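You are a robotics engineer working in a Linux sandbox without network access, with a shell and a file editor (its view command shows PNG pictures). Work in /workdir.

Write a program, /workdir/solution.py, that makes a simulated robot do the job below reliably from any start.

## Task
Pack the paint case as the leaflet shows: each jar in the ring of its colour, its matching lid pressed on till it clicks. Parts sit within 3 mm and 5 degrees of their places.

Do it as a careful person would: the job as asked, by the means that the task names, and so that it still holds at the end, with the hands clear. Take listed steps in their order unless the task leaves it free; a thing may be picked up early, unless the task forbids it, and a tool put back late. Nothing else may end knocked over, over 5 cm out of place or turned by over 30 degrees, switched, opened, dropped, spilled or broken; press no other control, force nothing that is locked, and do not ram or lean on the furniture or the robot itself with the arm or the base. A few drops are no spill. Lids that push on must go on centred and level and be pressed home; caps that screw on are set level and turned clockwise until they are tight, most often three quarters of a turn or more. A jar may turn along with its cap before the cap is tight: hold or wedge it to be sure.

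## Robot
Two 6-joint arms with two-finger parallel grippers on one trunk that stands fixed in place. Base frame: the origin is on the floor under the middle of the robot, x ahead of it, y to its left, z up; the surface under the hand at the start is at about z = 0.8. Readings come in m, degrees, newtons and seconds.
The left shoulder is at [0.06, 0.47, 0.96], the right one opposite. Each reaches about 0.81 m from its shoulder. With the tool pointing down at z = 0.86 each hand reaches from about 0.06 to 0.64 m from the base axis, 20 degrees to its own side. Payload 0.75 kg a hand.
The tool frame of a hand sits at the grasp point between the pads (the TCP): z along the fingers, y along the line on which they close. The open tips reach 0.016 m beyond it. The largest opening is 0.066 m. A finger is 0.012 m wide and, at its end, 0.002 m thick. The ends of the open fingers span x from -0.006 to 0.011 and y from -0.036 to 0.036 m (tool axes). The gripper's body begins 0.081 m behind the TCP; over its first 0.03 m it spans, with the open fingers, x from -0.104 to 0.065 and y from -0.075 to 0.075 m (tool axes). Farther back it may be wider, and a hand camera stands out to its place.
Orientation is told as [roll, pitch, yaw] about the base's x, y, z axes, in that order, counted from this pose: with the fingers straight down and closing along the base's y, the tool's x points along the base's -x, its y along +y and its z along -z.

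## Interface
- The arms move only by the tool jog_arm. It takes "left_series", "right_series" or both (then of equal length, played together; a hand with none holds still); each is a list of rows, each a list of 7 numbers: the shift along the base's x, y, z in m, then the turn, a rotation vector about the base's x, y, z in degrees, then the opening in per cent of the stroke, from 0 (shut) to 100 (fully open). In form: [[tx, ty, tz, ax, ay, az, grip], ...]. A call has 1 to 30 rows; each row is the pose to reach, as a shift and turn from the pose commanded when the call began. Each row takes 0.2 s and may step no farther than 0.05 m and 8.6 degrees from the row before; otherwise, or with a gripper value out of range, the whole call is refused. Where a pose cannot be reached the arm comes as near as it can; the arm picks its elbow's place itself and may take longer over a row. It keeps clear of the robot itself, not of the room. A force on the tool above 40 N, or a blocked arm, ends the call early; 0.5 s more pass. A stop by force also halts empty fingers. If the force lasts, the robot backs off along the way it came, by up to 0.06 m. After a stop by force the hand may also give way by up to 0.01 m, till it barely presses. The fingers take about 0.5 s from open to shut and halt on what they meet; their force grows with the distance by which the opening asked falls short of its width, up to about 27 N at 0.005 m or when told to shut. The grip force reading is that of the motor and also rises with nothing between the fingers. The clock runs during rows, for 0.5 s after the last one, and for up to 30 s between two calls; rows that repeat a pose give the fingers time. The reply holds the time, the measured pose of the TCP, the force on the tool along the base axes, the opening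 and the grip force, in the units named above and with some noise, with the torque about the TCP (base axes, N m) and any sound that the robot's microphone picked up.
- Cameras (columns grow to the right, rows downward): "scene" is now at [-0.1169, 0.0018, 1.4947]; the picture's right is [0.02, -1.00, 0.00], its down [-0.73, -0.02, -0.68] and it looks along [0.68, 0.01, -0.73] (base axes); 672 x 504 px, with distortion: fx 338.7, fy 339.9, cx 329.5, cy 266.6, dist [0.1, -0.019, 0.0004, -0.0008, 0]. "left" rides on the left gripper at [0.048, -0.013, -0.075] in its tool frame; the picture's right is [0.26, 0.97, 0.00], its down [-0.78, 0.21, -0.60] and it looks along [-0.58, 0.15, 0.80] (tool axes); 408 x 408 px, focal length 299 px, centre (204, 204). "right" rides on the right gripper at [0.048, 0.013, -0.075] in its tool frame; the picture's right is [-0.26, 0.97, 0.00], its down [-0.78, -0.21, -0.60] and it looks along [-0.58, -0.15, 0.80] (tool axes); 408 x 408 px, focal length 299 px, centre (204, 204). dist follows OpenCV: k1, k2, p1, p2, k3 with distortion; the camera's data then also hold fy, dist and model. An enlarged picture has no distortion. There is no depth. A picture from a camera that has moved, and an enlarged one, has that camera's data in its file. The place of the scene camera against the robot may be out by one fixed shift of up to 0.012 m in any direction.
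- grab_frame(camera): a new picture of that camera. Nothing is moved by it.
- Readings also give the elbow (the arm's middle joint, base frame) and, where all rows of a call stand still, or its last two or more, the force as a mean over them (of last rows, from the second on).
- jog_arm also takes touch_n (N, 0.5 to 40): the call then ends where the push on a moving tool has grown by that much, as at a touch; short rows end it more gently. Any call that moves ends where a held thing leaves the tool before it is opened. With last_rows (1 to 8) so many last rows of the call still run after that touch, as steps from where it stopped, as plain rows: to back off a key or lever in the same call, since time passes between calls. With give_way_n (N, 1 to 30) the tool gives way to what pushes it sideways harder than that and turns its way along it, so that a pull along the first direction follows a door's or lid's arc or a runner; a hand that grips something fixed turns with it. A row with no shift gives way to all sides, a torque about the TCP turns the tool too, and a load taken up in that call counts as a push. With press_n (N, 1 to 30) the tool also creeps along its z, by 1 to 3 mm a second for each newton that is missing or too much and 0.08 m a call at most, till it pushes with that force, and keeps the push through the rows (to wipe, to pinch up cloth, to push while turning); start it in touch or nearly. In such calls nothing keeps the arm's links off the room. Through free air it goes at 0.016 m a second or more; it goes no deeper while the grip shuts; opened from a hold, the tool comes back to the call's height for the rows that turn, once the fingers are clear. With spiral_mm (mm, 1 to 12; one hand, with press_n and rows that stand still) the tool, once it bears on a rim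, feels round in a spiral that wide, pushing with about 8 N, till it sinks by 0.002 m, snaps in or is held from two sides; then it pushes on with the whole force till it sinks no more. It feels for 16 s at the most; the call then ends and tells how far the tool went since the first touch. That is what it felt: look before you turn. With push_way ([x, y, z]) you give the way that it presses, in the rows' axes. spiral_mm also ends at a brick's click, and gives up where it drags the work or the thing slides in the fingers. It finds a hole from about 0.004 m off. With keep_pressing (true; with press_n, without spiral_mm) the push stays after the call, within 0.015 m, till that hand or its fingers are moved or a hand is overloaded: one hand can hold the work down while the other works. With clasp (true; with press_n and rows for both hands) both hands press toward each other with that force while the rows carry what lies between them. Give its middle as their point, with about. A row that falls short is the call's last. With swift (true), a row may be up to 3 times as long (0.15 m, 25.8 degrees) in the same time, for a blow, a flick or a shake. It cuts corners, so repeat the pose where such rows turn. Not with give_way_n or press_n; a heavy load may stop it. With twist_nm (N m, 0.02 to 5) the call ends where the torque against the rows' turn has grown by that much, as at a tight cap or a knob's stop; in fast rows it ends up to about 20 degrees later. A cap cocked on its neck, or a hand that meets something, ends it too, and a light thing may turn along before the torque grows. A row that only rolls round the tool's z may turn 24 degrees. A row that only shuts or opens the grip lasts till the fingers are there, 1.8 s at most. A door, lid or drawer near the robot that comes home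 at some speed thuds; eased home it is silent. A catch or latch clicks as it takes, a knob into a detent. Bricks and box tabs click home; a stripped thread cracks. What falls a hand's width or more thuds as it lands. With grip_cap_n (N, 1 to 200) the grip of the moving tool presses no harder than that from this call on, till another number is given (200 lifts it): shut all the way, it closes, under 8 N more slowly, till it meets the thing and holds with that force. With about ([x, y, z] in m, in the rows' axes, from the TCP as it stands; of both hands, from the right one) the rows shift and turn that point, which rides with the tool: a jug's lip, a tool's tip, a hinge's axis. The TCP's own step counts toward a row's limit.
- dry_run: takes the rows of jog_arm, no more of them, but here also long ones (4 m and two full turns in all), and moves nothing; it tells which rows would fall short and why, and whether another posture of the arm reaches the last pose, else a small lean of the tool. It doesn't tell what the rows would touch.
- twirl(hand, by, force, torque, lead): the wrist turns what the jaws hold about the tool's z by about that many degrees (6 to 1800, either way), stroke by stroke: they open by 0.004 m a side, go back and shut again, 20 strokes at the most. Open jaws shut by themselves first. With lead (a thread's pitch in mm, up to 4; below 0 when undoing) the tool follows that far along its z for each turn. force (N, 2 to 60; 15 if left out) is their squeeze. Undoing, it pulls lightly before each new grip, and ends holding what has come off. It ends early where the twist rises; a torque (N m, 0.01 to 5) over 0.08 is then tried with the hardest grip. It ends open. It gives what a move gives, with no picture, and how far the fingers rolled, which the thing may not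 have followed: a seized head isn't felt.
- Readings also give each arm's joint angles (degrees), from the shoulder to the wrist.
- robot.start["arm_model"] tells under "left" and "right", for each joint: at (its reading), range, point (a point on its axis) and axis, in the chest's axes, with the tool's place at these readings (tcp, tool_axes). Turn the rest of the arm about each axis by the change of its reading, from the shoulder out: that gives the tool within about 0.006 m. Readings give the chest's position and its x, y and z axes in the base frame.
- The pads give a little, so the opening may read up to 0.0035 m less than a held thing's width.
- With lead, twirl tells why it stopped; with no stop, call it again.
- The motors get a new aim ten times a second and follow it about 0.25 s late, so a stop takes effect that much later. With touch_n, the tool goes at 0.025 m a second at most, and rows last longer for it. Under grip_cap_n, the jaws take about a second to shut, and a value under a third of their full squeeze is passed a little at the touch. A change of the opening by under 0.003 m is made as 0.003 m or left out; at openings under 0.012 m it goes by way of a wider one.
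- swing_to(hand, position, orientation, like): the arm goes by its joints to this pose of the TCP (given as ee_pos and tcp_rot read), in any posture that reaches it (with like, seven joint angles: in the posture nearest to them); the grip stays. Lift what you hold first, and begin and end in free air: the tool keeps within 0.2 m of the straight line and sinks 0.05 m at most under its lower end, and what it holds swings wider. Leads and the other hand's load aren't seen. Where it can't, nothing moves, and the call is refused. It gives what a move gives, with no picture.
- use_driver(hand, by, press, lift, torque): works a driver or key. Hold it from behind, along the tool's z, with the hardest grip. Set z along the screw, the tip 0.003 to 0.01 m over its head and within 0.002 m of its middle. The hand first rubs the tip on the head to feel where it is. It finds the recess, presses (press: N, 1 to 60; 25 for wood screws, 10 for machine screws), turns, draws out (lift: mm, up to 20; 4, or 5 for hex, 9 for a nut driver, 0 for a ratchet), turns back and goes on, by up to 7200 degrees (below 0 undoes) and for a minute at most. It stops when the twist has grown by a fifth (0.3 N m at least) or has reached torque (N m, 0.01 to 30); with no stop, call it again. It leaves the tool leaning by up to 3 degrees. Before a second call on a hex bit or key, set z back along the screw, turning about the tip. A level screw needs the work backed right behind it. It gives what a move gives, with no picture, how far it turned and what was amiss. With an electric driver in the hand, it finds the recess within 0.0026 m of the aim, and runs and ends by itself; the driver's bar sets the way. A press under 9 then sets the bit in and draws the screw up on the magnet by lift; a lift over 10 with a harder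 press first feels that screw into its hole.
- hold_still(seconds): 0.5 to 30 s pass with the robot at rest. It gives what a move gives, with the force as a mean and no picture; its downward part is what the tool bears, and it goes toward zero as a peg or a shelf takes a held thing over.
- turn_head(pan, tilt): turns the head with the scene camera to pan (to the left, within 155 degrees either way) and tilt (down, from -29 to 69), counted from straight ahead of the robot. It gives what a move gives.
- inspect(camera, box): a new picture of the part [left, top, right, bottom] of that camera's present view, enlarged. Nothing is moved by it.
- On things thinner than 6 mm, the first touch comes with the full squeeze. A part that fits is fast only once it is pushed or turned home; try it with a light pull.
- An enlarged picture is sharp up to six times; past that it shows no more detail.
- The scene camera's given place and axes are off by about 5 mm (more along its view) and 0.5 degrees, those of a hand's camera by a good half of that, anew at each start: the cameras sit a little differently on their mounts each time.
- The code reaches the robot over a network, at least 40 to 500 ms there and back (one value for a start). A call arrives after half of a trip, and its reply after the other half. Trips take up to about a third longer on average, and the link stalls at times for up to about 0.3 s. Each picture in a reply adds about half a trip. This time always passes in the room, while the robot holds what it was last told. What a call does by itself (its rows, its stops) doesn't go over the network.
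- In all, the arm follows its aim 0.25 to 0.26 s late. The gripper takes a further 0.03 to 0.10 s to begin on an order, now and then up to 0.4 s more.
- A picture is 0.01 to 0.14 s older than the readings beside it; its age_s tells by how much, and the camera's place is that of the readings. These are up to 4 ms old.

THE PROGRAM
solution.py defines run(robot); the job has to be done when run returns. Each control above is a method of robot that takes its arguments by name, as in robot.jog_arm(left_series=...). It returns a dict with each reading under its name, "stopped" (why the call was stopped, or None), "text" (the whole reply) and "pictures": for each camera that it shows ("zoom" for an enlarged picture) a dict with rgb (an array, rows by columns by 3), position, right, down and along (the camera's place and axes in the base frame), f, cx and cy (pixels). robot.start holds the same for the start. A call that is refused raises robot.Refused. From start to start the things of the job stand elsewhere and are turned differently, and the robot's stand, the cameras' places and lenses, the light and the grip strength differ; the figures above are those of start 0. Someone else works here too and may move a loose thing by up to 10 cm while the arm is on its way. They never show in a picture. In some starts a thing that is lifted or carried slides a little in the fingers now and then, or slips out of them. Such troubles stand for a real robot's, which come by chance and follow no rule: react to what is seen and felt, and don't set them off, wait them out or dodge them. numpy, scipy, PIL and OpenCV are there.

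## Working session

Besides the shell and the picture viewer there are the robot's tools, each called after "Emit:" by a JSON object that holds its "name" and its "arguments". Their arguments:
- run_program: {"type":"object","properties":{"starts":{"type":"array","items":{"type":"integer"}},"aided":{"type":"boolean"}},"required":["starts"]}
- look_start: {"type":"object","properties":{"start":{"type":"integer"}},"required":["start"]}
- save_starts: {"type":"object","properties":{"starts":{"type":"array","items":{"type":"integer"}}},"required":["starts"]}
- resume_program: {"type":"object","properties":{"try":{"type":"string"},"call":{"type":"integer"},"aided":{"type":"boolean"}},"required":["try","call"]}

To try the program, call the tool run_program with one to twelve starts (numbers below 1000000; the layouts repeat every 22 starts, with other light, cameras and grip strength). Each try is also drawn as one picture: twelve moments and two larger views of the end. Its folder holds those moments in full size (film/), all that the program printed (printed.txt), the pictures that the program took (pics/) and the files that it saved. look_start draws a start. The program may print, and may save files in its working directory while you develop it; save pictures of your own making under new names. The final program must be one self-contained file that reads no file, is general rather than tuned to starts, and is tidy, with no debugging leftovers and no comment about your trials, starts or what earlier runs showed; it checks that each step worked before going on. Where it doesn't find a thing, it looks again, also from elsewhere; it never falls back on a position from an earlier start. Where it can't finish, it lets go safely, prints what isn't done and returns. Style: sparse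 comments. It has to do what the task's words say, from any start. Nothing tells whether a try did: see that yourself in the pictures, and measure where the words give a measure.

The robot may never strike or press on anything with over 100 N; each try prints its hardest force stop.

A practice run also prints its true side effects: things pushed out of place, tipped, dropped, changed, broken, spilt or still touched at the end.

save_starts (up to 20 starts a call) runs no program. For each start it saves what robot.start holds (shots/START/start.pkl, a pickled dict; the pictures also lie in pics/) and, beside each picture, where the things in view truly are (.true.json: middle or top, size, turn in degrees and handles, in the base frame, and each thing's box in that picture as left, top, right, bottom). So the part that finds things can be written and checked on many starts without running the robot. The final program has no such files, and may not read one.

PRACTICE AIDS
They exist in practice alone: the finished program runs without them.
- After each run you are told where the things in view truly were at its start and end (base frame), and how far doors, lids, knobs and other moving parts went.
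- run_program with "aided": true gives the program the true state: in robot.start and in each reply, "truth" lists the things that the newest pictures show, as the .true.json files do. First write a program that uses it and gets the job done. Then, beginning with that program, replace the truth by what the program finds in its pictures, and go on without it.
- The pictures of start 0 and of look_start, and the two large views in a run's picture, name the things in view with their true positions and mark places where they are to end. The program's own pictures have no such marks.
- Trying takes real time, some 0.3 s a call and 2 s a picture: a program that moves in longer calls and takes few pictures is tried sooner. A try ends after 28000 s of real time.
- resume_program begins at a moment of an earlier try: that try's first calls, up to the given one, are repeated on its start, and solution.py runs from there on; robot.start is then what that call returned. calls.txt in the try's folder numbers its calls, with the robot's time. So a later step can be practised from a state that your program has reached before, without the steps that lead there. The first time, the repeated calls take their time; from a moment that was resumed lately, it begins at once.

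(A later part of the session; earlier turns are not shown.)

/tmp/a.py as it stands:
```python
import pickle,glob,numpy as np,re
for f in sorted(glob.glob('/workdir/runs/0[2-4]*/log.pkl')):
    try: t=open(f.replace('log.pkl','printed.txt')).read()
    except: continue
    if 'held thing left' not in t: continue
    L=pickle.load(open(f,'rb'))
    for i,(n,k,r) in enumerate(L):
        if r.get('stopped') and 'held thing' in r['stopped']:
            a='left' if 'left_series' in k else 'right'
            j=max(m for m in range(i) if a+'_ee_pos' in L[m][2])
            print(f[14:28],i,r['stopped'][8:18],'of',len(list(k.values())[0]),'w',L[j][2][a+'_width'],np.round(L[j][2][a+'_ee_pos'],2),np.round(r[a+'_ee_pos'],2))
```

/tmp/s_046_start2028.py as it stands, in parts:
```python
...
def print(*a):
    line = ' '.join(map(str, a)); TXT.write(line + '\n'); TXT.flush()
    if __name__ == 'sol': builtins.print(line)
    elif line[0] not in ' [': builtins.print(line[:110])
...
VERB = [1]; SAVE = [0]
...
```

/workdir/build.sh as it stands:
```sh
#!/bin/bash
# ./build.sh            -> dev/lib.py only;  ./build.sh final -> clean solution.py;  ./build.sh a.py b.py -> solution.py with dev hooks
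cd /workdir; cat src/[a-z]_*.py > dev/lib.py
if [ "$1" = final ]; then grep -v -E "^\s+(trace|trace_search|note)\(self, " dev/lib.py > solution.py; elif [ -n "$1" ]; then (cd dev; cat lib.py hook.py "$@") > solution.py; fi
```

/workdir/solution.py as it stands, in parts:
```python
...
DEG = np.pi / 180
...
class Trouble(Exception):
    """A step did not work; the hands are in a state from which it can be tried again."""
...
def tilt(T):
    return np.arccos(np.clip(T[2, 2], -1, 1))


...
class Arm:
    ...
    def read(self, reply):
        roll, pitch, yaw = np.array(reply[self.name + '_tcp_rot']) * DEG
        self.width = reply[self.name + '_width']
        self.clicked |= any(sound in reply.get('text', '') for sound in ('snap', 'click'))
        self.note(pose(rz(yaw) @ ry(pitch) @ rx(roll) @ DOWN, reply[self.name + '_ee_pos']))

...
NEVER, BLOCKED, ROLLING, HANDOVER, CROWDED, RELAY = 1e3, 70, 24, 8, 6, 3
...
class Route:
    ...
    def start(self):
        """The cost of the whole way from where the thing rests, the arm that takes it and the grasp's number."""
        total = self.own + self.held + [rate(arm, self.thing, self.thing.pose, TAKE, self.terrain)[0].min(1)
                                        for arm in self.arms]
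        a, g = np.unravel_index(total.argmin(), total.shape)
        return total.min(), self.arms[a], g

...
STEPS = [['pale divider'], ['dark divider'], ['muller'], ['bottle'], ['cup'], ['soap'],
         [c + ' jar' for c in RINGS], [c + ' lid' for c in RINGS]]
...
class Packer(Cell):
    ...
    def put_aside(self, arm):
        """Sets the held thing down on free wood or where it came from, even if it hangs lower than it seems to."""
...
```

```bash
cd /workdir && cat src/i_cell.py
```

```text
# ---------------------------------------------------------------- looking and moving

def grasps(*rows):
    return [Grasp(*row, lean) for row in rows for lean in LEANS]


def upturned_grasps(shape, *rows):
    """Ways to take a thing that stands on its head."""
    return [Grasp(*row, lean, overturned(shape, pose())) for row in rows for lean in LEANS[:11]]


def edgewise_grasps():
    """Ways to take a fallen divider across its width, with the jaws in its plane or somewhat askew."""
    rolls = [(0, 3.4, 3.6), (0, -1, 3), (16, -2.2, 3.4), (-16, -2.2, 3.4)]
    return [Grasp(along, height, 40, penalty + abs(along) / 100, lean, pose(rx((side + roll) * DEG), UP * 20 * MM))
            for side in (-90, 90) for roll, height, penalty in rolls for along in (-22, 22, 45) for lean in LEANS[:9]]


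def overturned(shape, B):
    middle = pose(None, shape.middle)
    return B @ middle @ pose(rx(np.pi)) @ inv(middle)


def rest_doubt(T, shift):
    """How well the pose of a thing is known that has been seen resting, upright or not."""
    lean = (1.5 if slant(T) < 5 * DEG else 9) * DEG
    A = adjoint(pose(T[:3, :3].T))
    return A @ spread([shift, shift, 4 * MM], [lean, lean, 5 * DEG]) @ A.T


def grip_doubt(held, shift, turn):
    """The covariance of a held thing's pose, from the play at the pads in mm and degrees."""
    A = adjoint(inv(held) @ pose(None, PINCH))
    return A @ spread(np.array(shift) * MM, np.array(turn) * DEG) @ A.T


class Cell:
    """The robot and what it knows of the table."""

    def __init__(self, robot):
        self.robot, self.belief = robot, Belief()
        # Places are kept as the scene camera shows them, so its error is learnt as one in the place of the base.
        base = Part(self.belief, np.eye(4), spread(np.array([12, 10, 1]) * MM, np.array([.1, .1, .6]) * DEG))
        self.arms = [Arm(robot, name, self.belief, base) for name in ('left', 'right')]
        self.head = Part(self.belief, np.eye(4), spread(8 * MM, .4 * DEG))
        self.gains = {camera: np.ones(3) for camera in [None] + self.arms}
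        self.overview, self.map, self.outset, self.things = None, None, None, {}
        self.case = self.add('case', case_shape())
        self.add('mill', mill_shape())
        self.add('rack', rack_shape())
        self.add('muller', muller_shape(), 0, grasps((0, 59, 28.4, 0), (0, 38, 22, 1.5), (0, 6.5, 45.2, 2)))
        self.add('bottle', bottle_shape(), 0, grasps((0, 76, 21.6, 0), (0, 40, 42.6, 1)))
        self.add('soap', soap_shape(), 4, grasps((0, 48, 42, 0), (0, 32, 42, .5)))
        cup = cup_shape()
        self.add('cup', cup, 0, grasps((0, 48, 45.6, 0), (0, 32, 45, .5)) + upturned_grasps(cup, (0, 42, 43.6, 0)))
        for name, length, *look in (('dark divider', 141, 'walnut', False), ('pale divider', 125, 'birch', True)):
            self.add(name, divider_shape(length, *look), 2,
                     grasps((37.5 - length / 2, 28, 6, 0), (-18, 28, 6, .4), (25, 28, 6, .8)) + edgewise_grasps())
        colours = sorted(RINGS, key=lambda c: c in ('white', 'black'))
        for colour, jar in zip(colours, map(jar_shape, colours)):
            self.add(colour + ' jar', jar, 0, grasps((0, 27, 36, 0), (0, 31, 36, .3), (0, 13, 36, .6))
                     + upturned_grasps(jar, (0, 36, 36, 0)))
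        for colour, lid in zip(colours, map(lid_shape, colours)):
            self.add(colour + ' lid', lid, 0, grasps((0, 6.5, 38, 0), (0, 8, 38, .2), (0, 9.5, 38, .6))
                     + upturned_grasps(lid, (0, 7, 38, 0), (0, 9, 38, .4), (0, 10.5, 38, 1)))

    def add(self, name, *details):
        self.things[name] = Thing(self.belief, name, *details)
        return self.things[name]

    def other(self, arm):
        return self.arms[arm is self.arms[0]]

    def jar_of(self, thing):
        return [self.things[thing.name.replace('lid', 'jar')]] if thing.kind == 'lid' else []

    def known(self, but=None):
        return [t for t in self.things.values() if t.known and t is not but]

    def terrain(self, *but):
        standing = [t for t in self.things.values() if t.holder not in self.arms and t not in but]
        clouds = [carry(B, t.shape.cloud) for t in standing for B in ([t.pose] if t.known else t.hints[:1])]
        return Terrain(clouds + [X for t in but for X in t.bumps])

    def eye(self, pic):
        return pic.arm.mount.after(pic.arm.frame()) if pic.arm else self.head.after(self.belief.origin())

    def picture(self, shots, arm=None):
        return Picture(shots, self.gains[arm], arm)

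    def balance(self, pic):
        """Sets a camera's colour balance by the case's grey insert and its white ring."""
        T = inv(self.eye(pic)[0]) @ self.case.pose
        uv, paint, _ = self.sight(pic, self.case, T).skin(T, 9999)
        if (paint == PAINT['grey']).sum() > 40:
            gains = [colour / np.median(sample(pic.rgb, uv[paint == PAINT[name]]), 0)
                     for name, colour in NEUTRALS.items() if (paint == PAINT[name]).sum() > 8]
            self.gains[pic.arm] *= gains[0][1] * np.mean([gain / gain[1] for gain in gains], 0)

    def hand_picture(self, arm):
        arm.flex.loosen(.2 * MM, .03 * DEG)
        return self.picture([self.robot.grab_frame(camera=arm.name)['pictures'][arm.name]], arm)

    def pixel(self, X):
        """Where points lie in the scene camera's whole, distorted picture."""
        view, X = self.overview, carry(inv(self.head.value), np.atleast_2d(X))
        K = np.array([[view['f'], 0, view['cx']], [0, view.get('fy', view['f']), view['cy']], [0, 0, 1]])
        return cv2.projectPoints(X, np.zeros(3), np.zeros(3), K, np.array(view.get('dist', [0.0] * 5)))[0][:, 0]

    def zoom(self, uv):
        size = np.array(self.overview['rgb'].shape[1::-1])
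        half = size / 2 * np.clip((np.ptp(uv, axis=0) / size).max(), 1 / 6, 1)
        middle = np.clip((uv.min(0) + uv.max(0)) / 2, half, size - half)
        return self.robot.inspect(camera='scene', box=np.r_[middle - half, middle + half].tolist())['pictures']['zoom']

    def scene_picture(self, point, reach):
        around = reach * np.array([[.7, 0, 0], [-.7, 0, 0], [0, 1, 0], [0, -1, 0]])
        return self.picture([self.zoom(self.pixel(point + around))])

    def hands(self, pic):
        return [screen for arm in self.arms for screen in arm.screens(arm is pic.arm)]

    def sight(self, pic, thing, T):
        back = inv(self.eye(pic)[0])
        screens = [(shape, back @ S, slack) for shape, S, slack in self.hands(pic)]
        centre = carry(T, thing.shape.middle)
        for other in self.known(thing):
            S = back @ other.pose
            X = carry(S, other.shape.middle)
            aside = np.linalg.norm(X - centre * np.clip(X @ centre / (centre @ centre), 0, 1))
            if aside < thing.shape.radius + other.shape.radius:
                near = other is self.case or other.holder is thing or thing.holder is other.holder is self.case
                screens.append((other.shape, S, .3 * MM if near else -.7 * MM))
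        return Sight(pic, thing.shape, back[:3, 2], screens)

    def observe(self, pic, *things):
        """Refines things in a picture. For each: True if it is there, False if not, None if it is out of sight."""
        verdicts = []
        for thing in things:
            if pic.arm and thing.holder is pic.arm:
                self.check_swing(pic, thing)
            T, H, S = self.belief.relate(self.eye(pic), thing.frame())
            sight = self.sight(pic, thing, T)
            edges = sight.outline(T)[0]
            if len(edges) < 22 or edges[:, 11].sum() < 8:
                verdicts.append(None)
                continue
            d, info, share = sight.locate(T, S)
            odd = d @ np.linalg.solve(S, d) > 20
            held_down = thing.holder is self.case and (thing.fast or any(arm.load for arm in self.arms))
            if (share < .68 or odd) and not held_down:
                slip = self.slip(thing)
                slender = thing.kind == 'divider' and share < .6 and not (thing.holder and thing.holder is pic.arm)
                wide = sight.locate(T, S + slip, asides=np.array([-17, -8, 8, 17] * slender) * MM)
                if (wide[2] > share + (-.03 if odd else .12) and sight.painted(T @ twist(wide[0])) > .3
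                        and self.pinched(thing, thing.pose @ twist(wide[0]))):
                    thing.fade(1, slip)
                    S, (d, info, share) = S + slip, wide
            familiar = (thing.checked or thing is self.case) and d @ np.linalg.solve(S, d) < 5
            least = .46 if thing.name == 'pale divider' and not thing.holder else .3  # it has the table's colour
            offered = pic.arm and thing.holder is self.other(pic.arm) and not odd
            there = (share > (.4 if offered else .5 if familiar else .7)
                     or share > least and sight.painted(T @ twist(d), shaded=thing.holder in self.arms) > .28)
            there = there and self.contrary(sight, thing, T @ twist(d)) < .7
            if there:
                blur, depth = .12 * MM / thing.shape.radius, np.r_[inv(T)[:3, 3], 0, 0, 0]
                self.belief.learn(H, S, d, info, spread(.12 * MM, blur) + 3 * blur ** 2 * np.outer(depth, depth))
            trace(self, pic, thing, sight, T, d, S, share, there)
            verdicts.append(there)
        return verdicts

    def check_swing(self, pic, thing):
        """Notices if a held thing has swung round between the fingers. A lid's outline fits well even then."""
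        held, pinch, found, lid = thing.value, pose(None, PINCH), [], thing.kind == 'lid'
        for angle in (0, -15, 15, -35, 35, -55, 55, -77, 77, -100, 100):
            thing.value = pinch @ pose(ry(angle * DEG)) @ inv(pinch) @ held
            found.append(self.judge(pic, thing, thing.pose))
            if found[0][0] > .5 * found[0][1] and angle >= 15 * lid:
                break
        thing.value = held
        merit, most, B = max(found, key=lambda f: f[0])
        note(self, 'swing', thing, pic.arm, found)
        if merit > max(found[0][0] + (.09 if lid else .15), .4 * most):
            thing.value = inv(pic.arm.pose) @ B
            thing.fade(0, self.slip(thing) * .5 ** 2)

    def pinched(self, thing, B):
        """Whether a thing at this pose would be between the fingers that hold it, if any do."""
        if thing.holder not in self.arms:
            return True
        X = carry(inv(B) @ thing.holder.pose, PINCH)
        return bool(((X > thing.shape.lo - 6 * MM) & (X < thing.shape.hi + 6 * MM)).all())

    def slip(self, thing):
        """How far a thing may have been shifted unnoticed and still be recognised."""
        if thing.holder in self.arms:
            return grip_doubt(thing.value, [3, .25, 4], [2, 9, 2])
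        if thing.kind == 'divider' and thing.upright:
            return spread(4 * MM, np.array([.5, 1.5, 6]) * DEG)
        return spread(4 * MM, 6 * DEG) if thing.grips else spread([5 * MM, 5 * MM, 0], [0, 0, 1.5 * DEG])

    def taken(self, pic, but, *more):
        """At half size, the parts of a picture that show known things, and more shapes at their poses."""
        mask, back = np.zeros(pic.coarse.shape[:2], np.uint8), inv(self.eye(pic)[0])
        for shape, B in [(t.shape, t.pose) for t in self.known(but) if t.grips] + list(more):
            X = carry(back @ B, shape.cloud)
            if X[:, 2].min() > .02:
                cv2.fillConvexPoly(mask, cv2.convexHull((pic.project(X) / 2).astype(np.int32)), 1)
        return mask > 0

    def barren(self, thing):
        """At half size, the parts of the map where a thing that has been moved cannot be: nothing has changed there."""
        if thing.home is None:
            return np.zeros(self.map.coarse.shape[:2], bool)
        return self.map.unchanged(*self.outset) & ~self.taken(self.map, thing, (thing.shape, thing.home))

    def search(self, pic, thing):
        """Looks for a thing all over a picture. What a hand's camera finds is checked in the view from above."""
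        case, stray = self.case.pose, self.straying(thing)
        near, far = (-.14, .15) if thing.last is None else (-.21, .22)
        u, v = np.mgrid[-.63:.64:.07, near:far if thing.grips else .3:.07].reshape(2, -1)
        taken = self.taken(pic, thing) | (False if pic.arm else self.barren(thing))
        search = Search(pic, self.eye(pic)[0], thing.shape, taken, stray, self.ground)
        poses = search.candidates(carry(case, np.c_[u, v, 0 * u])[:, :2], *postures(thing, heading(case[:, 0])))
        found, poses = [], poses + thing.hints
        dropped = thing.reversible and thing.home is not None
        poses += [overturned(thing.shape, B) for B in poses if dropped or tilt(B) > 55 * DEG]
        for B in poses:
            merit, _, B = self.judge(pic, thing, B)
            if pic.arm and merit > .2:
                second, weight, _ = self.judge(self.map, thing, B)
                merit = (merit + second) / (1 + weight)
            found.append((merit - .03 * tilt(B) ** .5 - .3 * self.clashes(thing, B) - stray(B), B))
        found.sort(key=lambda f: -f[0])
        trace_search(self, thing, found, pic)
        if not pic.arm:
            thing.hints = [B for merit, B in found[:4] if merit > .2]
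        for merit, B in found[:1]:
            if merit > (.42 if thing.grips else .25):
                thing.put(B, rest_doubt(B, 3 * MM), self.case if self.in_case(B[:2, 3]) else None)
                if not self.observe(pic, thing)[0]:
                    thing.holder, thing.known = None, False
                elif pic.arm:
                    self.observe(self.map, thing)
                thing.checked = bool(pic.arm)
        return thing.known

    def judge(self, pic, thing, B):
        """The merit of a pose for a thing in a picture, the most that its view allows, and that pose refined."""
        eye, shape = self.eye(pic)[0], thing.shape
        T = inv(eye) @ B
        sight = self.sight(pic, thing, T)
        if len(sight.outline(T)[0]) < 22:
            return 0, 0, B
        held = thing.holder in self.arms
        d, _, share = sight.locate(T, self.slip(thing) if held else rest_doubt(B, (3 if pic.arm else 2) * MM), np.inf)
        T = T @ twist(d)
        shown = len(sight.outline(T, 9999)[0]) / max(len(Sight(pic, shape, UP).outline(T, 9999)[0]), 1)
        most = pic.holds(pic.project(carry(T, shape.cloud))).mean() ** .5 * shown ** .35
        merit = most * share * sight.painted(T, held) ** .5 * (1 - .5 * shape.round * sight.spilt(T))
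        if thing.name == 'cup' and tilt(eye @ T) > 40 * DEG and not held:
            merit *= 1 - .4 * sight.reversed(T)
        return merit * (1 - .4 * self.contrary(sight, thing, T)) * self.pinched(thing, eye @ T), most, eye @ T

    def contrary(self, sight, thing, T):
        """How much a lid that has left a hand seems to be just its jar's top, or to lie the other way up."""
        if thing.kind != 'lid' or thing.home is None or thing.holder in self.arms:
            return 0.0
        jar = inv(self.eye(sight.pic)[0]) @ self.jar_of(thing)[0].pose
        if np.linalg.norm(carry(inv(jar) @ T, thing.shape.middle) - UP * 40 * MM) < 15 * MM and sight.bare(jar):
            return 1.0
        return 0.0 if thing.fast else sight.inside_out(T)

    def in_case(self, xy):
        return (abs(carry(inv(self.case.pose), np.r_[xy, TABLE])[:2]) < self.case.shape.hi[:2]).all()

    def ground(self, xy):
        if not self.in_case(xy):
            return TABLE + BOARD / 2
        return TABLE + (INSERT if carry(inv(self.case.pose), np.r_[xy, TABLE])[0] < 28 * MM else FLOOR) * MM

    def straying(self, thing):
        """How unlikely a place is for a thing: it is expected where it was, or else near its like."""
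        like = [t.pose[:2, 3] for t in self.known(thing) if t.kind == thing.kind and not t.holder]
        near = [thing.last] if thing.last is not None else like if thing.grips else []
        reach = .06 if thing.kind == 'divider' else .15
        barren, back = self.barren(thing).astype(np.float32), inv(self.head.value)

        def stray(B):
            xy = B[:2, 3]
            away = min((ramp(np.linalg.norm(xy - other), reach, 3 * reach) for other in near), default=0)
            away += ramp(np.linalg.norm(xy - self.case.pose[:2, 3]), .58, .72)
            refuted = sum(np.linalg.norm(xy - other) < max(15 * MM, thing.shape.hi[0] / 2) for other in thing.refuted)
            away += ramp(sample(barren, self.map.project(carry(back @ B, thing.shape.cloud[::8])) / 2).mean(), .3, .8)
            if thing.kind == 'divider':  # seen edge-on, it is like any strip
                away += ramp(abs(unit(carry(inv(B), self.head.value[:3, 3]))[1]), .35, .1) * (tilt(B) > 15 * DEG)
            away += .6 * (thing.kind == 'jar' and abs(tilt(B) - 138 * DEG) < 25 * DEG)  # it would tip over
            return .2 * away + .08 * min(refuted, 2) + self.in_case(xy) * (.3 if thing.home is None else .08)
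        return stray

    def clashes(self, thing, B):
        X = carry(B, thing.shape.middle)
        return any((abs(carry(inv(t.pose), X) - t.shape.middle) < (t.shape.hi - t.shape.lo) / 2 - 3 * MM).all()
                   for t in self.known(thing) if t is not self.case)

    def survey(self):
        """Takes the whole table in one sharp picture, the map."""
        for arm in self.arms:
            self.park(arm)
        width = self.overview['rgb'].shape[1]
        far, near = self.pixel([(.78, 0, TABLE + .05), (.2, 0, TABLE)])[:, 1]
        us, vs = np.linspace(18, width - 18, 5), np.linspace(far, near, 3)
        self.draw_map([self.zoom(np.array([[us[i] - 4, vs[k] - 4], [us[i + 1] + 4, vs[k + 1] + 4]]))
                       for i in range(4) for k in range(2)])

    def draw_map(self, shots):
        self.map = None  # two maps at once would take too much memory
        self.map = self.picture(shots)

    def find_case(self):
        self.case.loosen([1 * MM, 1 * MM, 0], [0, 0, .3 * DEG])
        if not (self.case.known and self.observe(self.map, self.case)[0]):
            rough = find_rings(self.map, self.eye(self.map)[0])
            self.case.put(rough, spread([8 * MM, 8 * MM, .3 * MM], [.001, .001, .03]))
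            self.case.known = bool(self.observe(self.map, self.case)[0])
        return self.case.known

    def take_stock(self, anew=True):
        """Checks the known things in the map and looks for the others."""
        if anew:
            self.survey()
        if not self.find_case():
            raise Trouble('the case is not to be seen')
        for thing in self.known(self.case):
            if not thing.holder and self.observe(self.map, thing)[0] is False:
                thing.forget()
        for thing in 2 * list(self.things.values()):
            if not thing.known:
                self.search(self.map, thing)

    def calibrate(self, pic):
        """Finds where a hand's camera sits from the open fingers in its picture."""
        arm = pic.arm
        T, H, S = self.belief.relate(self.eye(pic), arm.frame())
        sight = Sight(pic, finger_shape(arm.width), self.eye(pic)[0][2, :3])
        d, info, share = sight.locate(T, S, np.inf)
        if share > .4:
            self.belief.learn(H, S, d, info, spread(.3 * MM, .1 * DEG))

    def travel(self, arm, T):
        """Takes the hand over everything to a pose."""
        A, terrain = arm.pose, self.terrain()
        P = hand_points(max(arm.width, arm.grip))
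        if arm.load:
            P = np.vstack([P, carry(arm.load.value, arm.load.shape.cloud[::3])])
        for rise in np.arange(0, .2, .015):
            z = min(A[2, 3], T[2, 3]) + rise
            A2, T2 = raised(A, max(z - A[2, 3], 0)), raised(T, max(z - T[2, 3], 0))
            qa, qb = arm.solve(A2)[0], arm.solve(T2)[0]
            n = int(np.ceil(max(gap(A2, T2)[0] / .028, abs(qb - qa).max() / (6 * DEG)))) + 2
            s = np.arange(1, n + 1) / n
            across = [qa + (qb - qa) * k for k in s - .1 * np.sin(2 * np.pi * s)]
            X = np.array([carry(arm.at(q), P) for q in [qa] + across])
            if terrain.shortfall(X) < -14 * MM:
                break
        up = arm.line(A, A2, .02) if A2[2, 3] > A[2, 3] else []
        down = arm.line(T2, T, .015) if T2[2, 3] > T[2, 3] else []
        arm.follow(up + across + down)

    def hover(self, arm, T):
        """Takes the empty hand to a pose, or as far above it as is safe."""
        short = self.terrain().shortfall(carry(T, hand_points(arm.grip)))
        self.travel(arm, raised(T, max(short + 10 * MM, 0)))

    def view(self, arm, point, yaw):
        """A picture of a point by a hand's camera, if possible with the hand turned to yaw."""
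        yaws = np.arange(-180, 180, 15) * DEG
        sight = carry(arm.mount.value, UP * .27)
        turns = [pointing(a, lean * DEG) for lean in (0, 12, 24) for a in yaws]
        T = np.array([pose(R, point - R @ sight) for R in turns])
        if not arm.load:
            arm.grip = OPEN
        self.hover(arm, T[np.argmin(strain(arm, T) + np.tile(wrap(yaws - yaw) ** 2, 3))])
        return self.hand_picture(arm)

    def roughness(self, xy, radius):
        """How little a spot looked like bare, level wood in the last picture of the table, from 0 to 1."""
        offsets = np.mgrid[-1:1:21j, -1:1:21j].reshape(2, -1).T
        P = xy + offsets[np.hypot(*offsets.T) <= 1] * radius
        uv = self.map.project(carry(inv(self.head.value), np.c_[P, np.full(len(P), TABLE + BOARD / 2)]))
        hsv = self.map.colour(uv)
        dark, bright = np.percentile(hsv[:, 2], [3, 97])
        return max(ramp(dark / (bright + 1e-6), .82, .62), ramp(likeness(hsv, PAINT['wood']).mean(), .9, .7))

    def park(self, arm):
        home = pose(pointing(0), (.3, -.5 * arm.side, 1.12))
        if gap(arm.pose, home)[0] > .05:
            self.travel(arm, home)
```

```bash
cd /workdir && cat > dev/aside.py <<'EOF'
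VERB[0]=1; SAVE[0]=0
# practice: the first hold of a thing is put aside by the last resort, then the normal logic has to go on
class Enough(BaseException): pass
_deliver = Packer.deliver; DONE = {}
_begin = Packer.begin
def begin(self):
    _begin(self)
    k = int(self.robot.start['pictures']['scene']['f'] * 10) % 2
    STEPS[:] = [['pale divider']] if k else [['red jar'], ['red lid']]
Packer.begin = begin
_best = best_stop
def deliver(self, arm):
    global best_stop
    thing = arm.load
    if thing.name not in DONE and thing.kind != 'jar':
        DONE[thing.name] = self.robot.n
        def only_last(arm, stops, terrain):
            r = _best(arm, [(B, t if t >= BLOCKED else 2 * NEVER) for B, t in stops], terrain)
            print('last resort', r[0], r[1], len(stops), round(tilt(stops[r[1]][0]) / DEG)); return r
        best_stop = only_last
        try: self.put_aside(arm)
        finally: best_stop = _best
        raise Trouble('put aside')
    _deliver(self, arm)
Packer.deliver = deliver
_adv = Packer.advance
def advance(self, thing):
    if DONE and self.robot.n > max(DONE.values()) + 200: raise Enough
    _adv(self, thing)
Packer.advance = advance
_work = Packer.work
def work(self):
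    try: _work(self)
    except Enough: print('ENOUGH')
Packer.work = work
EOF
./build.sh aside.py && python3 -c "import ast;ast.parse(open('solution.py').read())"
```

```text
(no output)
```

Emit:
{"name": "run_program", "arguments": {"starts": [2062,2065,2058,2055], "aided": true}}

```text
start 2062: the program ran to its end; ended at 421 s after 166 calls; force stops 0; side effects: none; picture: runs/060_start2062/film.png
truly, at the start (base frame, m): beech paint case middle [0.342, -0.077, 0.817], turned -91.0 degrees; white pigment jar middle [0.387, 0.311, 0.831], turned 149.0 degrees; yellow pigment jar middle [0.46, 0.231, 0.831], turned -79.0 degrees; red pigment jar middle [0.504, 0.384, 0.827], turned -49.0 degrees; green pigment jar middle [0.43, 0.149, 0.831], turned -94.0 degrees; blue pigment jar middle [0.39, 0.388, 0.831], turned 52.0 degrees; black pigment jar middle [0.44, 0.293, 0.831], turned -94.0 degrees; pale divider middle [0.4, -0.375, 0.828], turned -90.0 degrees; dark divider middle [0.45, -0.375, 0.828], turned -90.0 degrees; teal stone muller middle [0.462, -0.493, 0.844], turned 55.0 degrees; brown binder bottle middle [0.383, -0.52, 0.851], turned -82.0 degrees; white mixing cup middle [0.249, -0.337, 0.832], turned -70.0 degrees; pink brush soap middle [0.268, -0.456, 0.837], turned -24.0 degrees; white jar lid middle [0.268, 0.373, 0.813], turned -10.0 degrees; yellow jar lid middle [0.277, 0.245, 0.814], turned -105.0 degrees; red jar lid middle [0.36, 0.154, 0.814], turned -94.0 degrees
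truly, at the end (base frame, m): beech paint case middle [0.342, -0.077, 0.817], turned -91.0 degrees; white pigment jar middle [0.387, 0.311, 0.831], turned 149.0 degrees; yellow pigment jar middle [0.46, 0.231, 0.831], turned -79.0 degrees; red pigment jar middle [0.374, -0.073, 0.832], turned -86.0 degrees; green pigment jar middle [0.43, 0.149, 0.831], turned -94.0 degrees; blue pigment jar middle [0.39, 0.387, 0.831], turned 52.0 degrees; black pigment jar middle [0.44, 0.293, 0.831], turned -94.0 degrees; pale divider middle [0.4, -0.375, 0.828], turned -90.0 degrees; dark divider middle [0.45, -0.375, 0.828], turned -90.0 degrees; teal stone muller middle [0.462, -0.493, 0.844], turned 55.0 degrees; brown binder bottle middle [0.383, -0.52, 0.851], turned -82.0 degrees; white mixing cup middle [0.249, -0.337, 0.832], turned -70.0 degrees; pink brush soap middle [0.268, -0.456, 0.837], turned -24.0 degrees; white jar lid middle [0.268, 0.373, 0.813], turned -10.0 degrees; yellow jar lid middle [0.277, 0.245, 0.814], turned -105.0 degrees; red jar lid middle [0.374, -0.073, 0.852], turned -74.0 degrees
the red lid has to be taken in another way
last resort 88.2136024273727 66 81 26
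put aside
The case is packed.
END calls 166 t=598 clock=421 253804

start 2065: the program ran to its end; ended at 579 s after 245 calls; force stops 0; side effects: none; picture: runs/060_start2065/film.png
truly, at the start (base frame, m): beech paint case middle [0.533, -0.095, 0.817], turned -89.0 degrees; white pigment jar middle [0.47, 0.284, 0.831], turned -90.0 degrees; yellow pigment jar middle [0.54, 0.212, 0.831], turned -90.0 degrees; red pigment jar middle [0.557, 0.379, 0.831], turned -116.0 degrees; green pigment jar middle [0.546, 0.108, 0.831], turned 119.0 degrees; blue pigment jar middle [0.47, 0.356, 0.831], turned -90.0 degrees; black pigment jar middle [0.611, 0.322, 0.818], turned 94.0 degrees; pale divider middle [0.506, -0.376, 0.828], turned -84.0 degrees; dark divider middle [0.556, -0.37, 0.828], turned -84.0 degrees; teal stone muller middle [0.511, -0.488, 0.844], turned -118.0 degrees; brown binder bottle middle [0.408, -0.317, 0.851], turned -26.0 degrees; white mixing cup middle [0.423, -0.528, 0.836], turned -102.0 degrees; pink brush soap middle [0.415, -0.407, 0.837], turned 21.0 degrees; white jar lid middle [0.397, 0.378, 0.814], turned -85.0 degrees; yellow jar lid middle [0.363, 0.201, 0.813], turned -73.0 degrees; red jar lid middle [0.47, 0.14, 0.814], turned -90.0 degrees
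truly, at the end (base frame, m): beech paint case middle [0.533, -0.095, 0.817], turned -89.0 degrees; white pigment jar middle [0.47, 0.284, 0.831], turned -90.0 degrees; yellow pigment jar middle [0.54, 0.212, 0.831], turned -90.0 degrees; red pigment jar middle [0.557, 0.379, 0.831], turned -116.0 degrees; green pigment jar middle [0.546, 0.108, 0.831], turned 119.0 degrees; blue pigment jar middle [0.47, 0.356, 0.831], turned -90.0 degrees; black pigment jar middle [0.611, 0.322, 0.818], turned 94.0 degrees; pale divider middle [0.528, -0.375, 0.82], turned 96.0 degrees; dark divider middle [0.562, -0.373, 0.828], turned -84.0 degrees; teal stone muller middle [0.514, -0.488, 0.844], turned -118.0 degrees; brown binder bottle middle [0.412, -0.317, 0.851], turned -26.0 degrees; white mixing cup middle [0.425, -0.527, 0.836], turned -102.0 degrees; pink brush soap middle [0.418, -0.406, 0.837], turned 21.0 degrees; white jar lid middle [0.397, 0.378, 0.814], turned -85.0 degrees; yellow jar lid middle [0.363, 0.201, 0.813], turned -73.0 degrees; red jar lid middle [0.47, 0.14, 0.814], turned -90.0 degrees
last resort 94.89136403549878 1 61 28
the pale divider is caught on the way down
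the pale divider has not stayed where it was set down
put aside
something is in the way of the fingers at the pale divider
something is in the way of the fingers at the pale divider
something is in the way of the fingers at the pale divider
something is in the way of the fingers at the pale divider
something is in the way of the fingers at the pale divider
something is in the way of the fingers at the pale divider
something is in the way of the fingers at the pale divider
something is in the way of the fingers at the pale divider
something is in the way of the fingers at the pale divider
something is in the way of the fingers at the pale divider
something is in the way of the fingers at the pale divider
something is in the way of the fingers at the pale divider
something is in the way of the fingers at the pale divider
something is in the way of the fingers at the pale divider
something is in the way of the fingers at the pale divider
something is in the way of the fingers at the pale divider
something is in the way of the fingers at the pale divider
something is in the way of the fingers at the pale divider
something is in the way of the fingers at the pale divider
something is in the way of the fingers at the pale divider
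something is in the way of the fingers at the pale divider
something is in the way of the fingers at the pale divider
ENOUGH
Not done: pale divider
END calls 245 t=723 clock=579 267812

start 2058: the program ran to its end; ended at 665 s after 247 calls; force stops 1, the hardest at 47 N; side effects: none; picture: runs/060_start2058/film.png
truly, at the start (base frame, m): beech paint case middle [0.396, -0.039, 0.817], turned -78.0 degrees; white pigment jar middle [0.375, 0.34, 0.831], turned -91.0 degrees; yellow pigment jar middle [0.444, 0.266, 0.831], turned -91.0 degrees; red pigment jar middle [0.454, 0.441, 0.831], turned 172.0 degrees; green pigment jar middle [0.46, 0.178, 0.831], turned 133.0 degrees; blue pigment jar middle [0.362, 0.431, 0.831], turned 67.0 degrees; black pigment jar middle [0.445, 0.338, 0.831], turned -91.0 degrees; pale divider middle [0.414, -0.326, 0.828], turned -88.0 degrees; dark divider middle [0.464, -0.324, 0.828], turned -88.0 degrees; teal stone muller middle [0.393, -0.48, 0.844], turned -33.0 degrees; brown binder bottle middle [0.333, -0.278, 0.851], turned -88.0 degrees; white mixing cup middle [0.316, -0.481, 0.836], turned 114.0 degrees; pink brush soap middle [0.312, -0.388, 0.837], turned 177.0 degrees; white jar lid middle [0.307, 0.413, 0.814], turned -91.0 degrees; yellow jar lid middle [0.265, 0.286, 0.812], turned -13.0 degrees; red jar lid middle [0.353, 0.213, 0.814], turned 16.0 degrees
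truly, at the end (base frame, m): beech paint case middle [0.396, -0.039, 0.817], turned -78.0 degrees; white pigment jar middle [0.375, 0.34, 0.831], turned -91.0 degrees; yellow pigment jar middle [0.444, 0.266, 0.831], turned -91.0 degrees; red pigment jar middle [0.454, 0.441, 0.831], turned 172.0 degrees; green pigment jar middle [0.46, 0.178, 0.831], turned 133.0 degrees; blue pigment jar middle [0.362, 0.431, 0.831], turned 67.0 degrees; black pigment jar middle [0.445, 0.338, 0.831], turned -91.0 degrees; pale divider middle [0.361, -0.311, 0.823], turned 98.0 degrees; dark divider middle [0.393, -0.309, 0.833], turned -82.0 degrees; teal stone muller middle [0.344, -0.471, 0.844], turned -28.0 degrees; brown binder bottle middle [0.259, -0.278, 0.851], turned -81.0 degrees; white mixing cup middle [0.271, -0.482, 0.836], turned 118.0 degrees; pink brush soap middle [0.259, -0.389, 0.837], turned -175.0 degrees; white jar lid middle [0.307, 0.413, 0.814], turned -91.0 degrees; yellow jar lid middle [0.265, 0.286, 0.812], turned -13.0 degrees; red jar lid middle [0.353, 0.213, 0.814], turned 16.0 degrees
last resort 95.10016684158742 1 61 28
the pale divider is caught on the way down
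put aside
the fingers found no pale divider
something is in the way of the fingers at the pale divider
something is in the way of the fingers at the pale divider
something is in the way of the fingers at the pale divider
something is in the way of the fingers at the pale divider
the pale divider is not where it was
the pale divider has to be taken in another way
the pale divider has to be taken in another way
something is in the way of the fingers at the pale divider
the pale divider has to be taken in another way
something is in the way of the fingers at the pale divider
something is in the way of the fingers at the pale divider
the fingers found no pale divider
the fingers did not close well on the pale divider
the pale divider is not where it was
something is in the way of the fingers at the pale divider
the pale divider is not where it was
ENOUGH
Not done: pale divider
END calls 247 t=994 clock=662 260348

start 2055: the program ran to its end; ended at 524 s after 234 calls; force stops 0; side effects: none; picture: runs/060_start2055/film.png
truly, at the start (base frame, m): beech paint case middle [0.36, -0.041, 0.817], turned -90.0 degrees; white pigment jar middle [0.383, 0.319, 0.831], turned -89.0 degrees; yellow pigment jar middle [0.472, 0.234, 0.831], turned -125.0 degrees; red pigment jar middle [0.451, 0.392, 0.831], turned -89.0 degrees; green pigment jar middle [0.457, 0.176, 0.831], turned -89.0 degrees; blue pigment jar middle [0.381, 0.391, 0.831], turned -89.0 degrees; black pigment jar middle [0.47, 0.313, 0.831], turned 171.0 degrees; pale divider middle [0.423, -0.311, 0.828], turned -90.0 degrees; dark divider middle [0.473, -0.311, 0.828], turned -90.0 degrees; teal stone muller middle [0.444, -0.436, 0.844], turned -90.0 degrees; brown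 binder bottle middle [0.294, -0.407, 0.851], turned 11.0 degrees; white mixing cup middle [0.377, -0.437, 0.836], turned -149.0 degrees; pink brush soap middle [0.367, -0.353, 0.837], turned 15.0 degrees; white jar lid middle [0.31, 0.415, 0.814], turned 94.0 degrees; yellow jar lid middle [0.315, 0.245, 0.814], turned -89.0 degrees; red jar lid middle [0.356, 0.181, 0.814], turned -94.0 degrees
truly, at the end (base frame, m): beech paint case middle [0.36, -0.041, 0.817], turned -90.0 degrees; white pigment jar middle [0.383, 0.319, 0.831], turned -89.0 degrees; yellow pigment jar middle [0.472, 0.234, 0.831], turned -125.0 degrees; red pigment jar middle [0.451, 0.392, 0.831], turned -89.0 degrees; green pigment jar middle [0.457, 0.176, 0.831], turned -89.0 degrees; blue pigment jar middle [0.381, 0.391, 0.831], turned -89.0 degrees; black pigment jar middle [0.47, 0.313, 0.831], turned 171.0 degrees; pale divider middle [0.445, -0.31, 0.819], turned 90.0 degrees; dark divider middle [0.478, -0.308, 0.828], turned -90.0 degrees; teal stone muller middle [0.447, -0.434, 0.844], turned -90.0 degrees; brown binder bottle middle [0.296, -0.405, 0.851], turned 11.0 degrees; white mixing cup middle [0.38, -0.435, 0.836], turned -149.0 degrees; pink brush soap middle [0.37, -0.351, 0.837], turned 15.0 degrees; white jar lid middle [0.31, 0.415, 0.814], turned 94.0 degrees; yellow jar lid middle [0.315, 0.245, 0.814], turned -89.0 degrees; red jar lid middle [0.356, 0.181, 0.814], turned -94.0 degrees
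last resort 94.7279511461784 1 61 28
the pale divider is caught on the way down
put aside
the fingers found no pale divider
something is in the way of the fingers at the pale divider
something is in the way of the fingers at the pale divider
something is in the way of the fingers at the pale divider
something is in the way of the fingers at the pale divider
something is in the way of the fingers at the pale divider
something is in the way of the fingers at the pale divider
something is in the way of the fingers at the pale divider
something is in the way of the fingers at the pale divider
something is in the way of the fingers at the pale divider
something is in the way of the fingers at the pale divider
something is in the way of the fingers at the pale divider
something is in the way of the fingers at the pale divider
something is in the way of the fingers at the pale divider
something is in the way of the fingers at the pale divider
something is in the way of the fingers at the pale divider
something is in the way of the fingers at the pale divider
something is in the way of the fingers at the pale divider
something is in the way of the fingers at the pale divider
ENOUGH
Not done: pale divider
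END calls 234 t=695 clock=524 256644
```

View /workdir/runs/060_start2055/film.png

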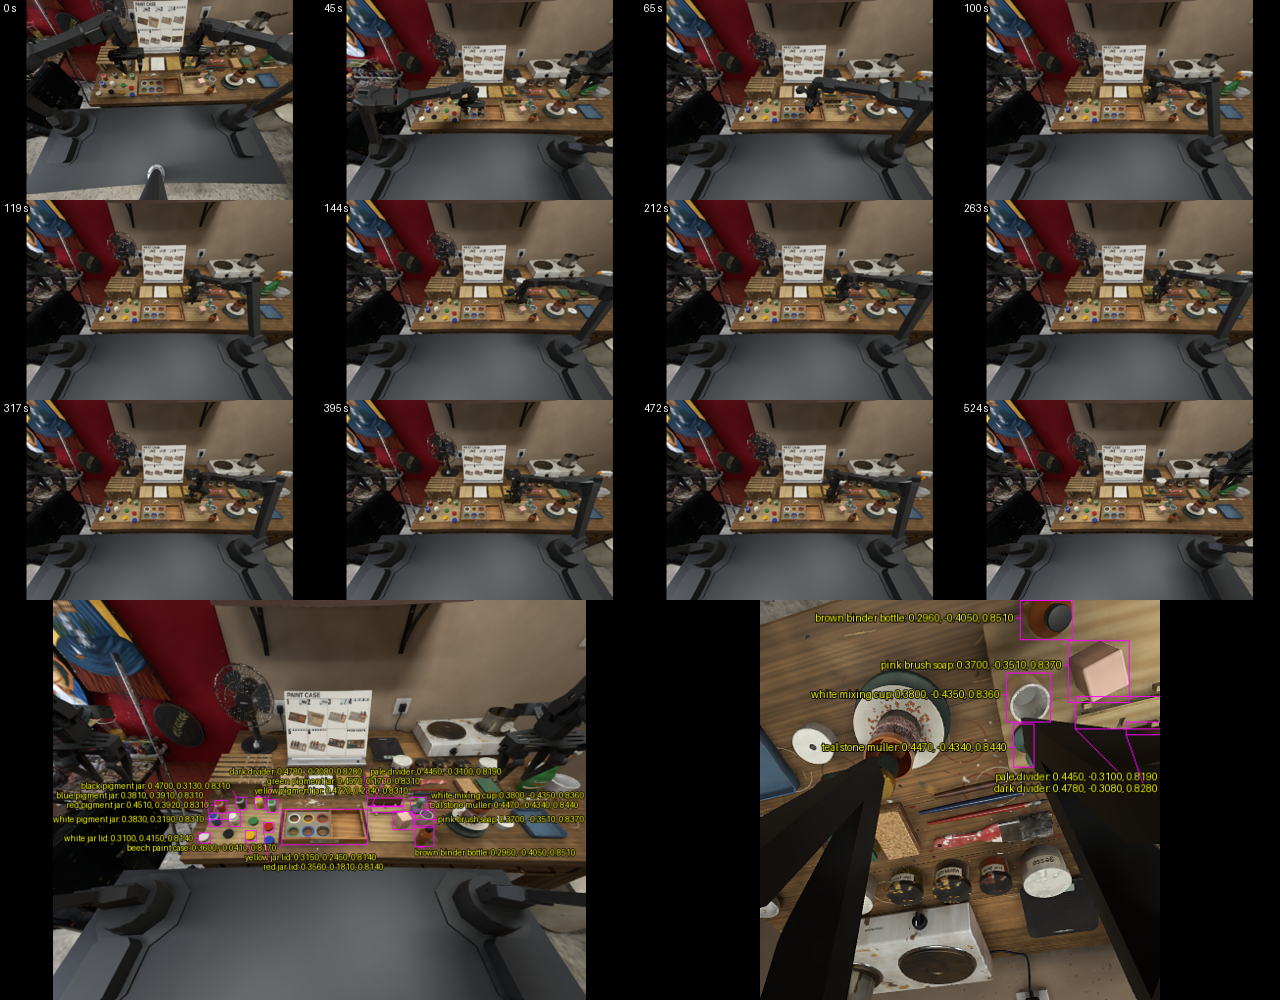

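```bash
cd /workdir && grep -v "^   \[" runs/060_start2055/log.txt | cut -c1-170 | head -70; ls runs/060_start2055/pics | tail -20; cat dev/mp.py
```

```text
[22] fetch pale divider right cost 0.1 lean 0 pinch [-25.   0.  28.] tilt 0 stops 1 t=224 clock=70
  [29] grasp pale divider [-0.44  0.41 -0.58 -0.05  0.4  -0.14] lean 0 z 0.8075
last resort 94.7279511461784 1 61 28
the pale divider is caught on the way down
  [57] sunk pale divider [179.51  52.24  11.51 -26.69   0.19  -0.42] true@57 [179.  63.   9.] tilt 29
put aside
[61] fetch pale divider right cost 0.4 lean 0 pinch [-25.   0.  28.] tilt 17 stops 1 t=286 clock=129
  [69] grasp pale divider [-0.87 -0.62 -0.16 -0.41  0.11 -0.02] lean 0 z 0.8063
the fingers found no pale divider
  search s pale divider [(0.72, 71, (476, -311)), (0.71, 71, (477, -312)), (0.69, 71, (477, -312))]
  search r pale divider [(0.73, 74, (473, -309)), (0.73, 74, (473, -309)), (0.73, 73, (473, -309))]
[83] fetch pale divider right cost 26.7 lean 74 pinch [22.   -2.11 19.39] tilt 72 stops 1 t=399 clock=187
  [88] lag pale divider 28 6.6
  [90] lag pale divider 20 17.1
something is in the way of the fingers at the pale divider
[91] fetch pale divider right cost 28.7 lean 75 pinch [22.    2.11 19.39] tilt 70 stops 1 t=427 clock=222
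  [96] lag pale divider 39 6.1
  [97] lag pale divider 28 15.7
something is in the way of the fingers at the pale divider
[98] fetch pale divider right cost 28.8 lean 74 pinch [22.   -2.11 19.39] tilt 66 stops 1 t=442 clock=238
  [104] lag pale divider 28 4.3
  [106] lag pale divider 20 12.6
something is in the way of the fingers at the pale divider
[107] fetch pale divider right cost 28.9 lean 75 pinch [22.    2.11 19.39] tilt 64 stops 1 t=457 clock=257
  [113] lag pale divider 28 9.9
something is in the way of the fingers at the pale divider
[114] fetch pale divider right cost 29.2 lean 74 pinch [45.   -2.11 19.39] tilt 66 stops 1 t=474 clock=275
  [118] lag pale divider 50 -3.9
  [120] lag pale divider 28 4.8
  [122] lag pale divider 20 12.4
something is in the way of the fingers at the pale divider
[123] fetch pale divider right cost 29.1 lean 74 pinch [45.    2.11 19.39] tilt 66 stops 1 t=488 clock=292
  [129] lag pale divider 28 7.5
  [131] lag pale divider 20 14.7
something is in the way of the fingers at the pale divider
[132] fetch pale divider right cost 30.5 lean 74 pinch [22.   -2.11 19.39] tilt 65 stops 1 t=504 clock=310
  [138] lag pale divider 28 8.1
  [140] lag pale divider 20 15.3
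something is in the way of the fingers at the pale divider
[141] fetch pale divider right cost 30.8 lean 74 pinch [22.    2.11 19.39] tilt 65 stops 1 t=520 clock=328
  [147] lag pale divider 28 8.2
  [149] lag pale divider 20 15.4
something is in the way of the fingers at the pale divider
[150] fetch pale divider right cost 30.8 lean 74 pinch [-22.    -2.11  19.39] tilt 65 stops 1 t=540 clock=348
  [156] lag pale divider 28 7.5
  [158] lag pale divider 20 14.7
something is in the way of the fingers at the pale divider
[159] fetch pale divider right cost 31.3 lean 74 pinch [22.    2.11 19.39] tilt 65 stops 1 t=555 clock=365
  [165] lag pale divider 28 8.8
something is in the way of the fingers at the pale divider
[168] fetch pale divider right cost 30.8 lean 74 pinch [-22.    -2.11  19.39] tilt 65 stops 1 t=572 clock=386
  [173] lag pale divider 28 8.0
  [175] lag pale divider 20 15.2
something is in the way of the fingers at the pale divider
[176] fetch pale divider right cost 31.4 lean 74 pinch [22.    2.11 19.39] tilt 65 stops 1 t=583 clock=398
  [182] lag pale divider 28 9.5
something is in the way of the fingers at the pale divider
[183] fetch pale divider right cost 30.7 lean 74 pinch [22.   -2.11 19.39] tilt 65 stops 1 t=597 clock=414
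  [189] lag pale divider 28 7.5
  [191] lag pale divider 20 14.2
something is in the way of the fingers at the pale divider
[192] fetch pale divider right cost 31.3 lean 74 pinch [22.    2.11 19.39] tilt 66 stops 1 t=614 clock=432
  [198] lag pale divider 28 10.3
something is in the way of the fingers at the pale divider
[199] fetch pale divider right cost 30.8 lean 74 pinch [-22.    -2.11  19.39] tilt 65 stops 1 t=627 clock=449
  [205] lag pale divider 28 8.3
  [207] lag pale divider 20 15.8
something is in the way of the fingers at the pale divider
[208] fetch pale divider right cost 31.2 lean 74 pinch [22.    2.11 19.39] tilt 65 stops 1 t=641 clock=465
  [214] lag pale divider 28 8.3
215_right.json
215_right.png
219_right.json
219_right.png
224_right.json
224_right.png
232_right.json
232_right.png
236_right.json
236_right.png
242_right.json
242_right.png
246_right.json
246_right.png
251_right.json
251_right.png
259_right.json
259_right.png
263_right.json
263_right.png
"""montage of a run's own pictures:  mp.py RUN lo-hi"""
import sys,glob,cv2,numpy as np,os
run=sys.argv[1]; ims=[]
files=sorted(glob.glob(f'/workdir/runs/{run}/pics/*.png'),key=lambda f:int(os.path.basename(f).split('_')[0]))
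for a in sys.argv[2:]:
    lo,hi=(map(int,a.split('-')) if '-' in a else (int(a),int(a)))
    for f in files:
        if lo<=int(os.path.basename(f).split('_')[0])<=hi:
            im=cv2.imread(f); im=cv2.resize(im,(int(408*im.shape[1]/im.shape[0]),408)); im=im[:, (im.shape[1]-408)//2:][:,:408].copy()
            cv2.putText(im,os.path.basename(f)[:-4],(4,16),0,.55,(0,255,255),1); ims.append(im)
ims=ims[:12]; w=min(len(ims),4 if len(ims)>6 else 3)
while len(ims)%w: ims.append(ims[0]*0)
cv2.imwrite('/tmp/m.jpg',np.vstack([np.hstack(ims[i:i+w]) for i in range(0,len(ims),w)]),[1,90])
```

```bash
cd /workdir && ls runs/060_start2055/pics | grep png | sed -n 15,60p | tr '\n' ' '; python3 dev/mp.py 060_start2055 60-125; grep -n "def rack_shape" -A14 src/c_models.py; grep -n "def divider_shape" -A16 src/c_models.py;  grep -n "def hand_points" -A22 src/*.py
```

```text
023_right.png 026_right.png 030_right.png 032_right.png 039_right.png 043_right.png 044_zoom.png 053_right.png 054_zoom.png 073_right.png 078_right.png 080_right.png 090_zoom.png 091_zoom.png 092_zoom.png 093_zoom.png 094_zoom.png 095_zoom.png 096_zoom.png 097_zoom.png 100_right.png 103_right.png 107_right.png 113_right.png 121_right.png 125_right.png 131_right.png 139_right.png 143_right.png 149_right.png 153_right.png 159_right.png 163_right.png 169_right.png 173_right.png 179_right.png 183_right.png 189_right.png 195_zoom.png 197_right.png 201_right.png 207_right.png 215_right.png 219_right.png 224_right.png 232_right.png 105:def rack_shape():
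106-    s = Shape(5 * MM)
107-    for k in range(6):
108-        s.block((-119, -97 + 34.5 * k, 90), (119, -75.5 + 34.5 * k, 100), 'slat', edges=True)
109-    for u in (-112, 98):
110-        s.block((u, -97, 0), (u + 14, 97, 90), 'slat', edges=True)
111-    return s.done()
112-
113-
114-# A finger in the tool's frame, y counted from its pad: rows of z, least and most x, least and most y.
115-FINGER = np.array([(16, -1.2, 8.6, 0, 1.7), (-35, -19.5, 19.5, 4, 23.5)])
116-KNUCKLE = np.array([(-37, -18, 20, 5, 24), (-45, -20, 26, 6, 28), (-56, -21, 27, 6, 29), (-80, -21, 20, 6, 29)])
117-HAND = [((-32, -75, -104), (34, 75, -79)), ((34, -26, -98), (66, 26, -70)), ((-112, -24, -140), (-55, 24, -86)),
118-        ((-55, -26, -215), (34, 26, -104))]
119-PINCH, FINGERTIP = np.array([3.7, 0, 11]) * MM, np.array([3.7, 0, 16]) * MM
43:def divider_shape(length, paint, notch_up):
44-    s = Shape()
45-    X, Y, Z = np.eye(3)
46-    h, t, notch, face = length / 2, 2.82, 3.9, 1 if notch_up else -1
47-    mouth, back = 20 + 20 * face, 20 - 20 * face
48-    s.block((-notch, -t, min(20, back)), (notch, t, max(20, back)), paint)
49-    for u in (-1, 1):
50-        s.block((min(u * notch, u * h), -t, 0), (max(u * notch, u * h), t, 40), paint)
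51-        s.line((-h, t * u, back), (h, t * u, back), -Z * face, Y * u, paint)
52-        s.line((-notch, t * u, 20), (notch, t * u, 20), Z * face, Y * u, paint)
53-        s.line((u * h, -t, back), (u * h, t, back), -Z * face, X * u, paint)
54-        s.line((u * h, -t, mouth), (u * h, t, mouth), Z * face, X * u, paint)
55-        s.line((u * notch, -t, mouth), (u * notch, t, mouth), Z * face, -X * u, paint)
56-        for v in (-1, 1):
57-            s.line((u * notch, t * v, mouth), (u * h, t * v, mouth), Z * face, Y * v, paint)
58-            s.line((u * h, t * v, 0), (u * h, t * v, 40), X * u, Y * v, paint, weight=.4)
59-            s.line((u * notch, t * v, 20), (u * notch, t * v, mouth), -X * u, Y * v, paint, weight=.4)
src/c_models.py:149:def hand_points(width):
src/c_models.py-150-    """Points on the outside of the gripper, the fingertips' first."""
src/c_models.py-151-    rows = [FINGER[0] + (FINGER[1] - FINGER[0]) * s for s in (0, .1, .22, .36, .52, .74, 1)] + list(KNUCKLE[1:3])
src/c_models.py-152-    rings = [corners([row], side, width) for row in rows for side in (-1, 1)]
src/c_models.py-153-    rings += [(ring + ring[[1, 3, 0, 2]]) / 2 for ring in rings[4:]]
src/c_models.py-154-    faces = [np.array(list(itertools.product(*(np.linspace(a, b, int((b - a) / 18) + 2) for a, b in zip(lo, hi)))))
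src/c_models.py-155-             for lo, hi in HAND]
src/c_models.py-156-    faces = [f[(f[:, 2] == hi[2]) | ((f[:, 0] == lo[0]) | (f[:, 0] == hi[0])) & (abs(f[:, 1]) == hi[1])]
src/c_models.py-157-             for f, (lo, hi) in zip(faces, HAND)]
src/c_models.py-158-    return np.vstack(rings + faces) * MM
```

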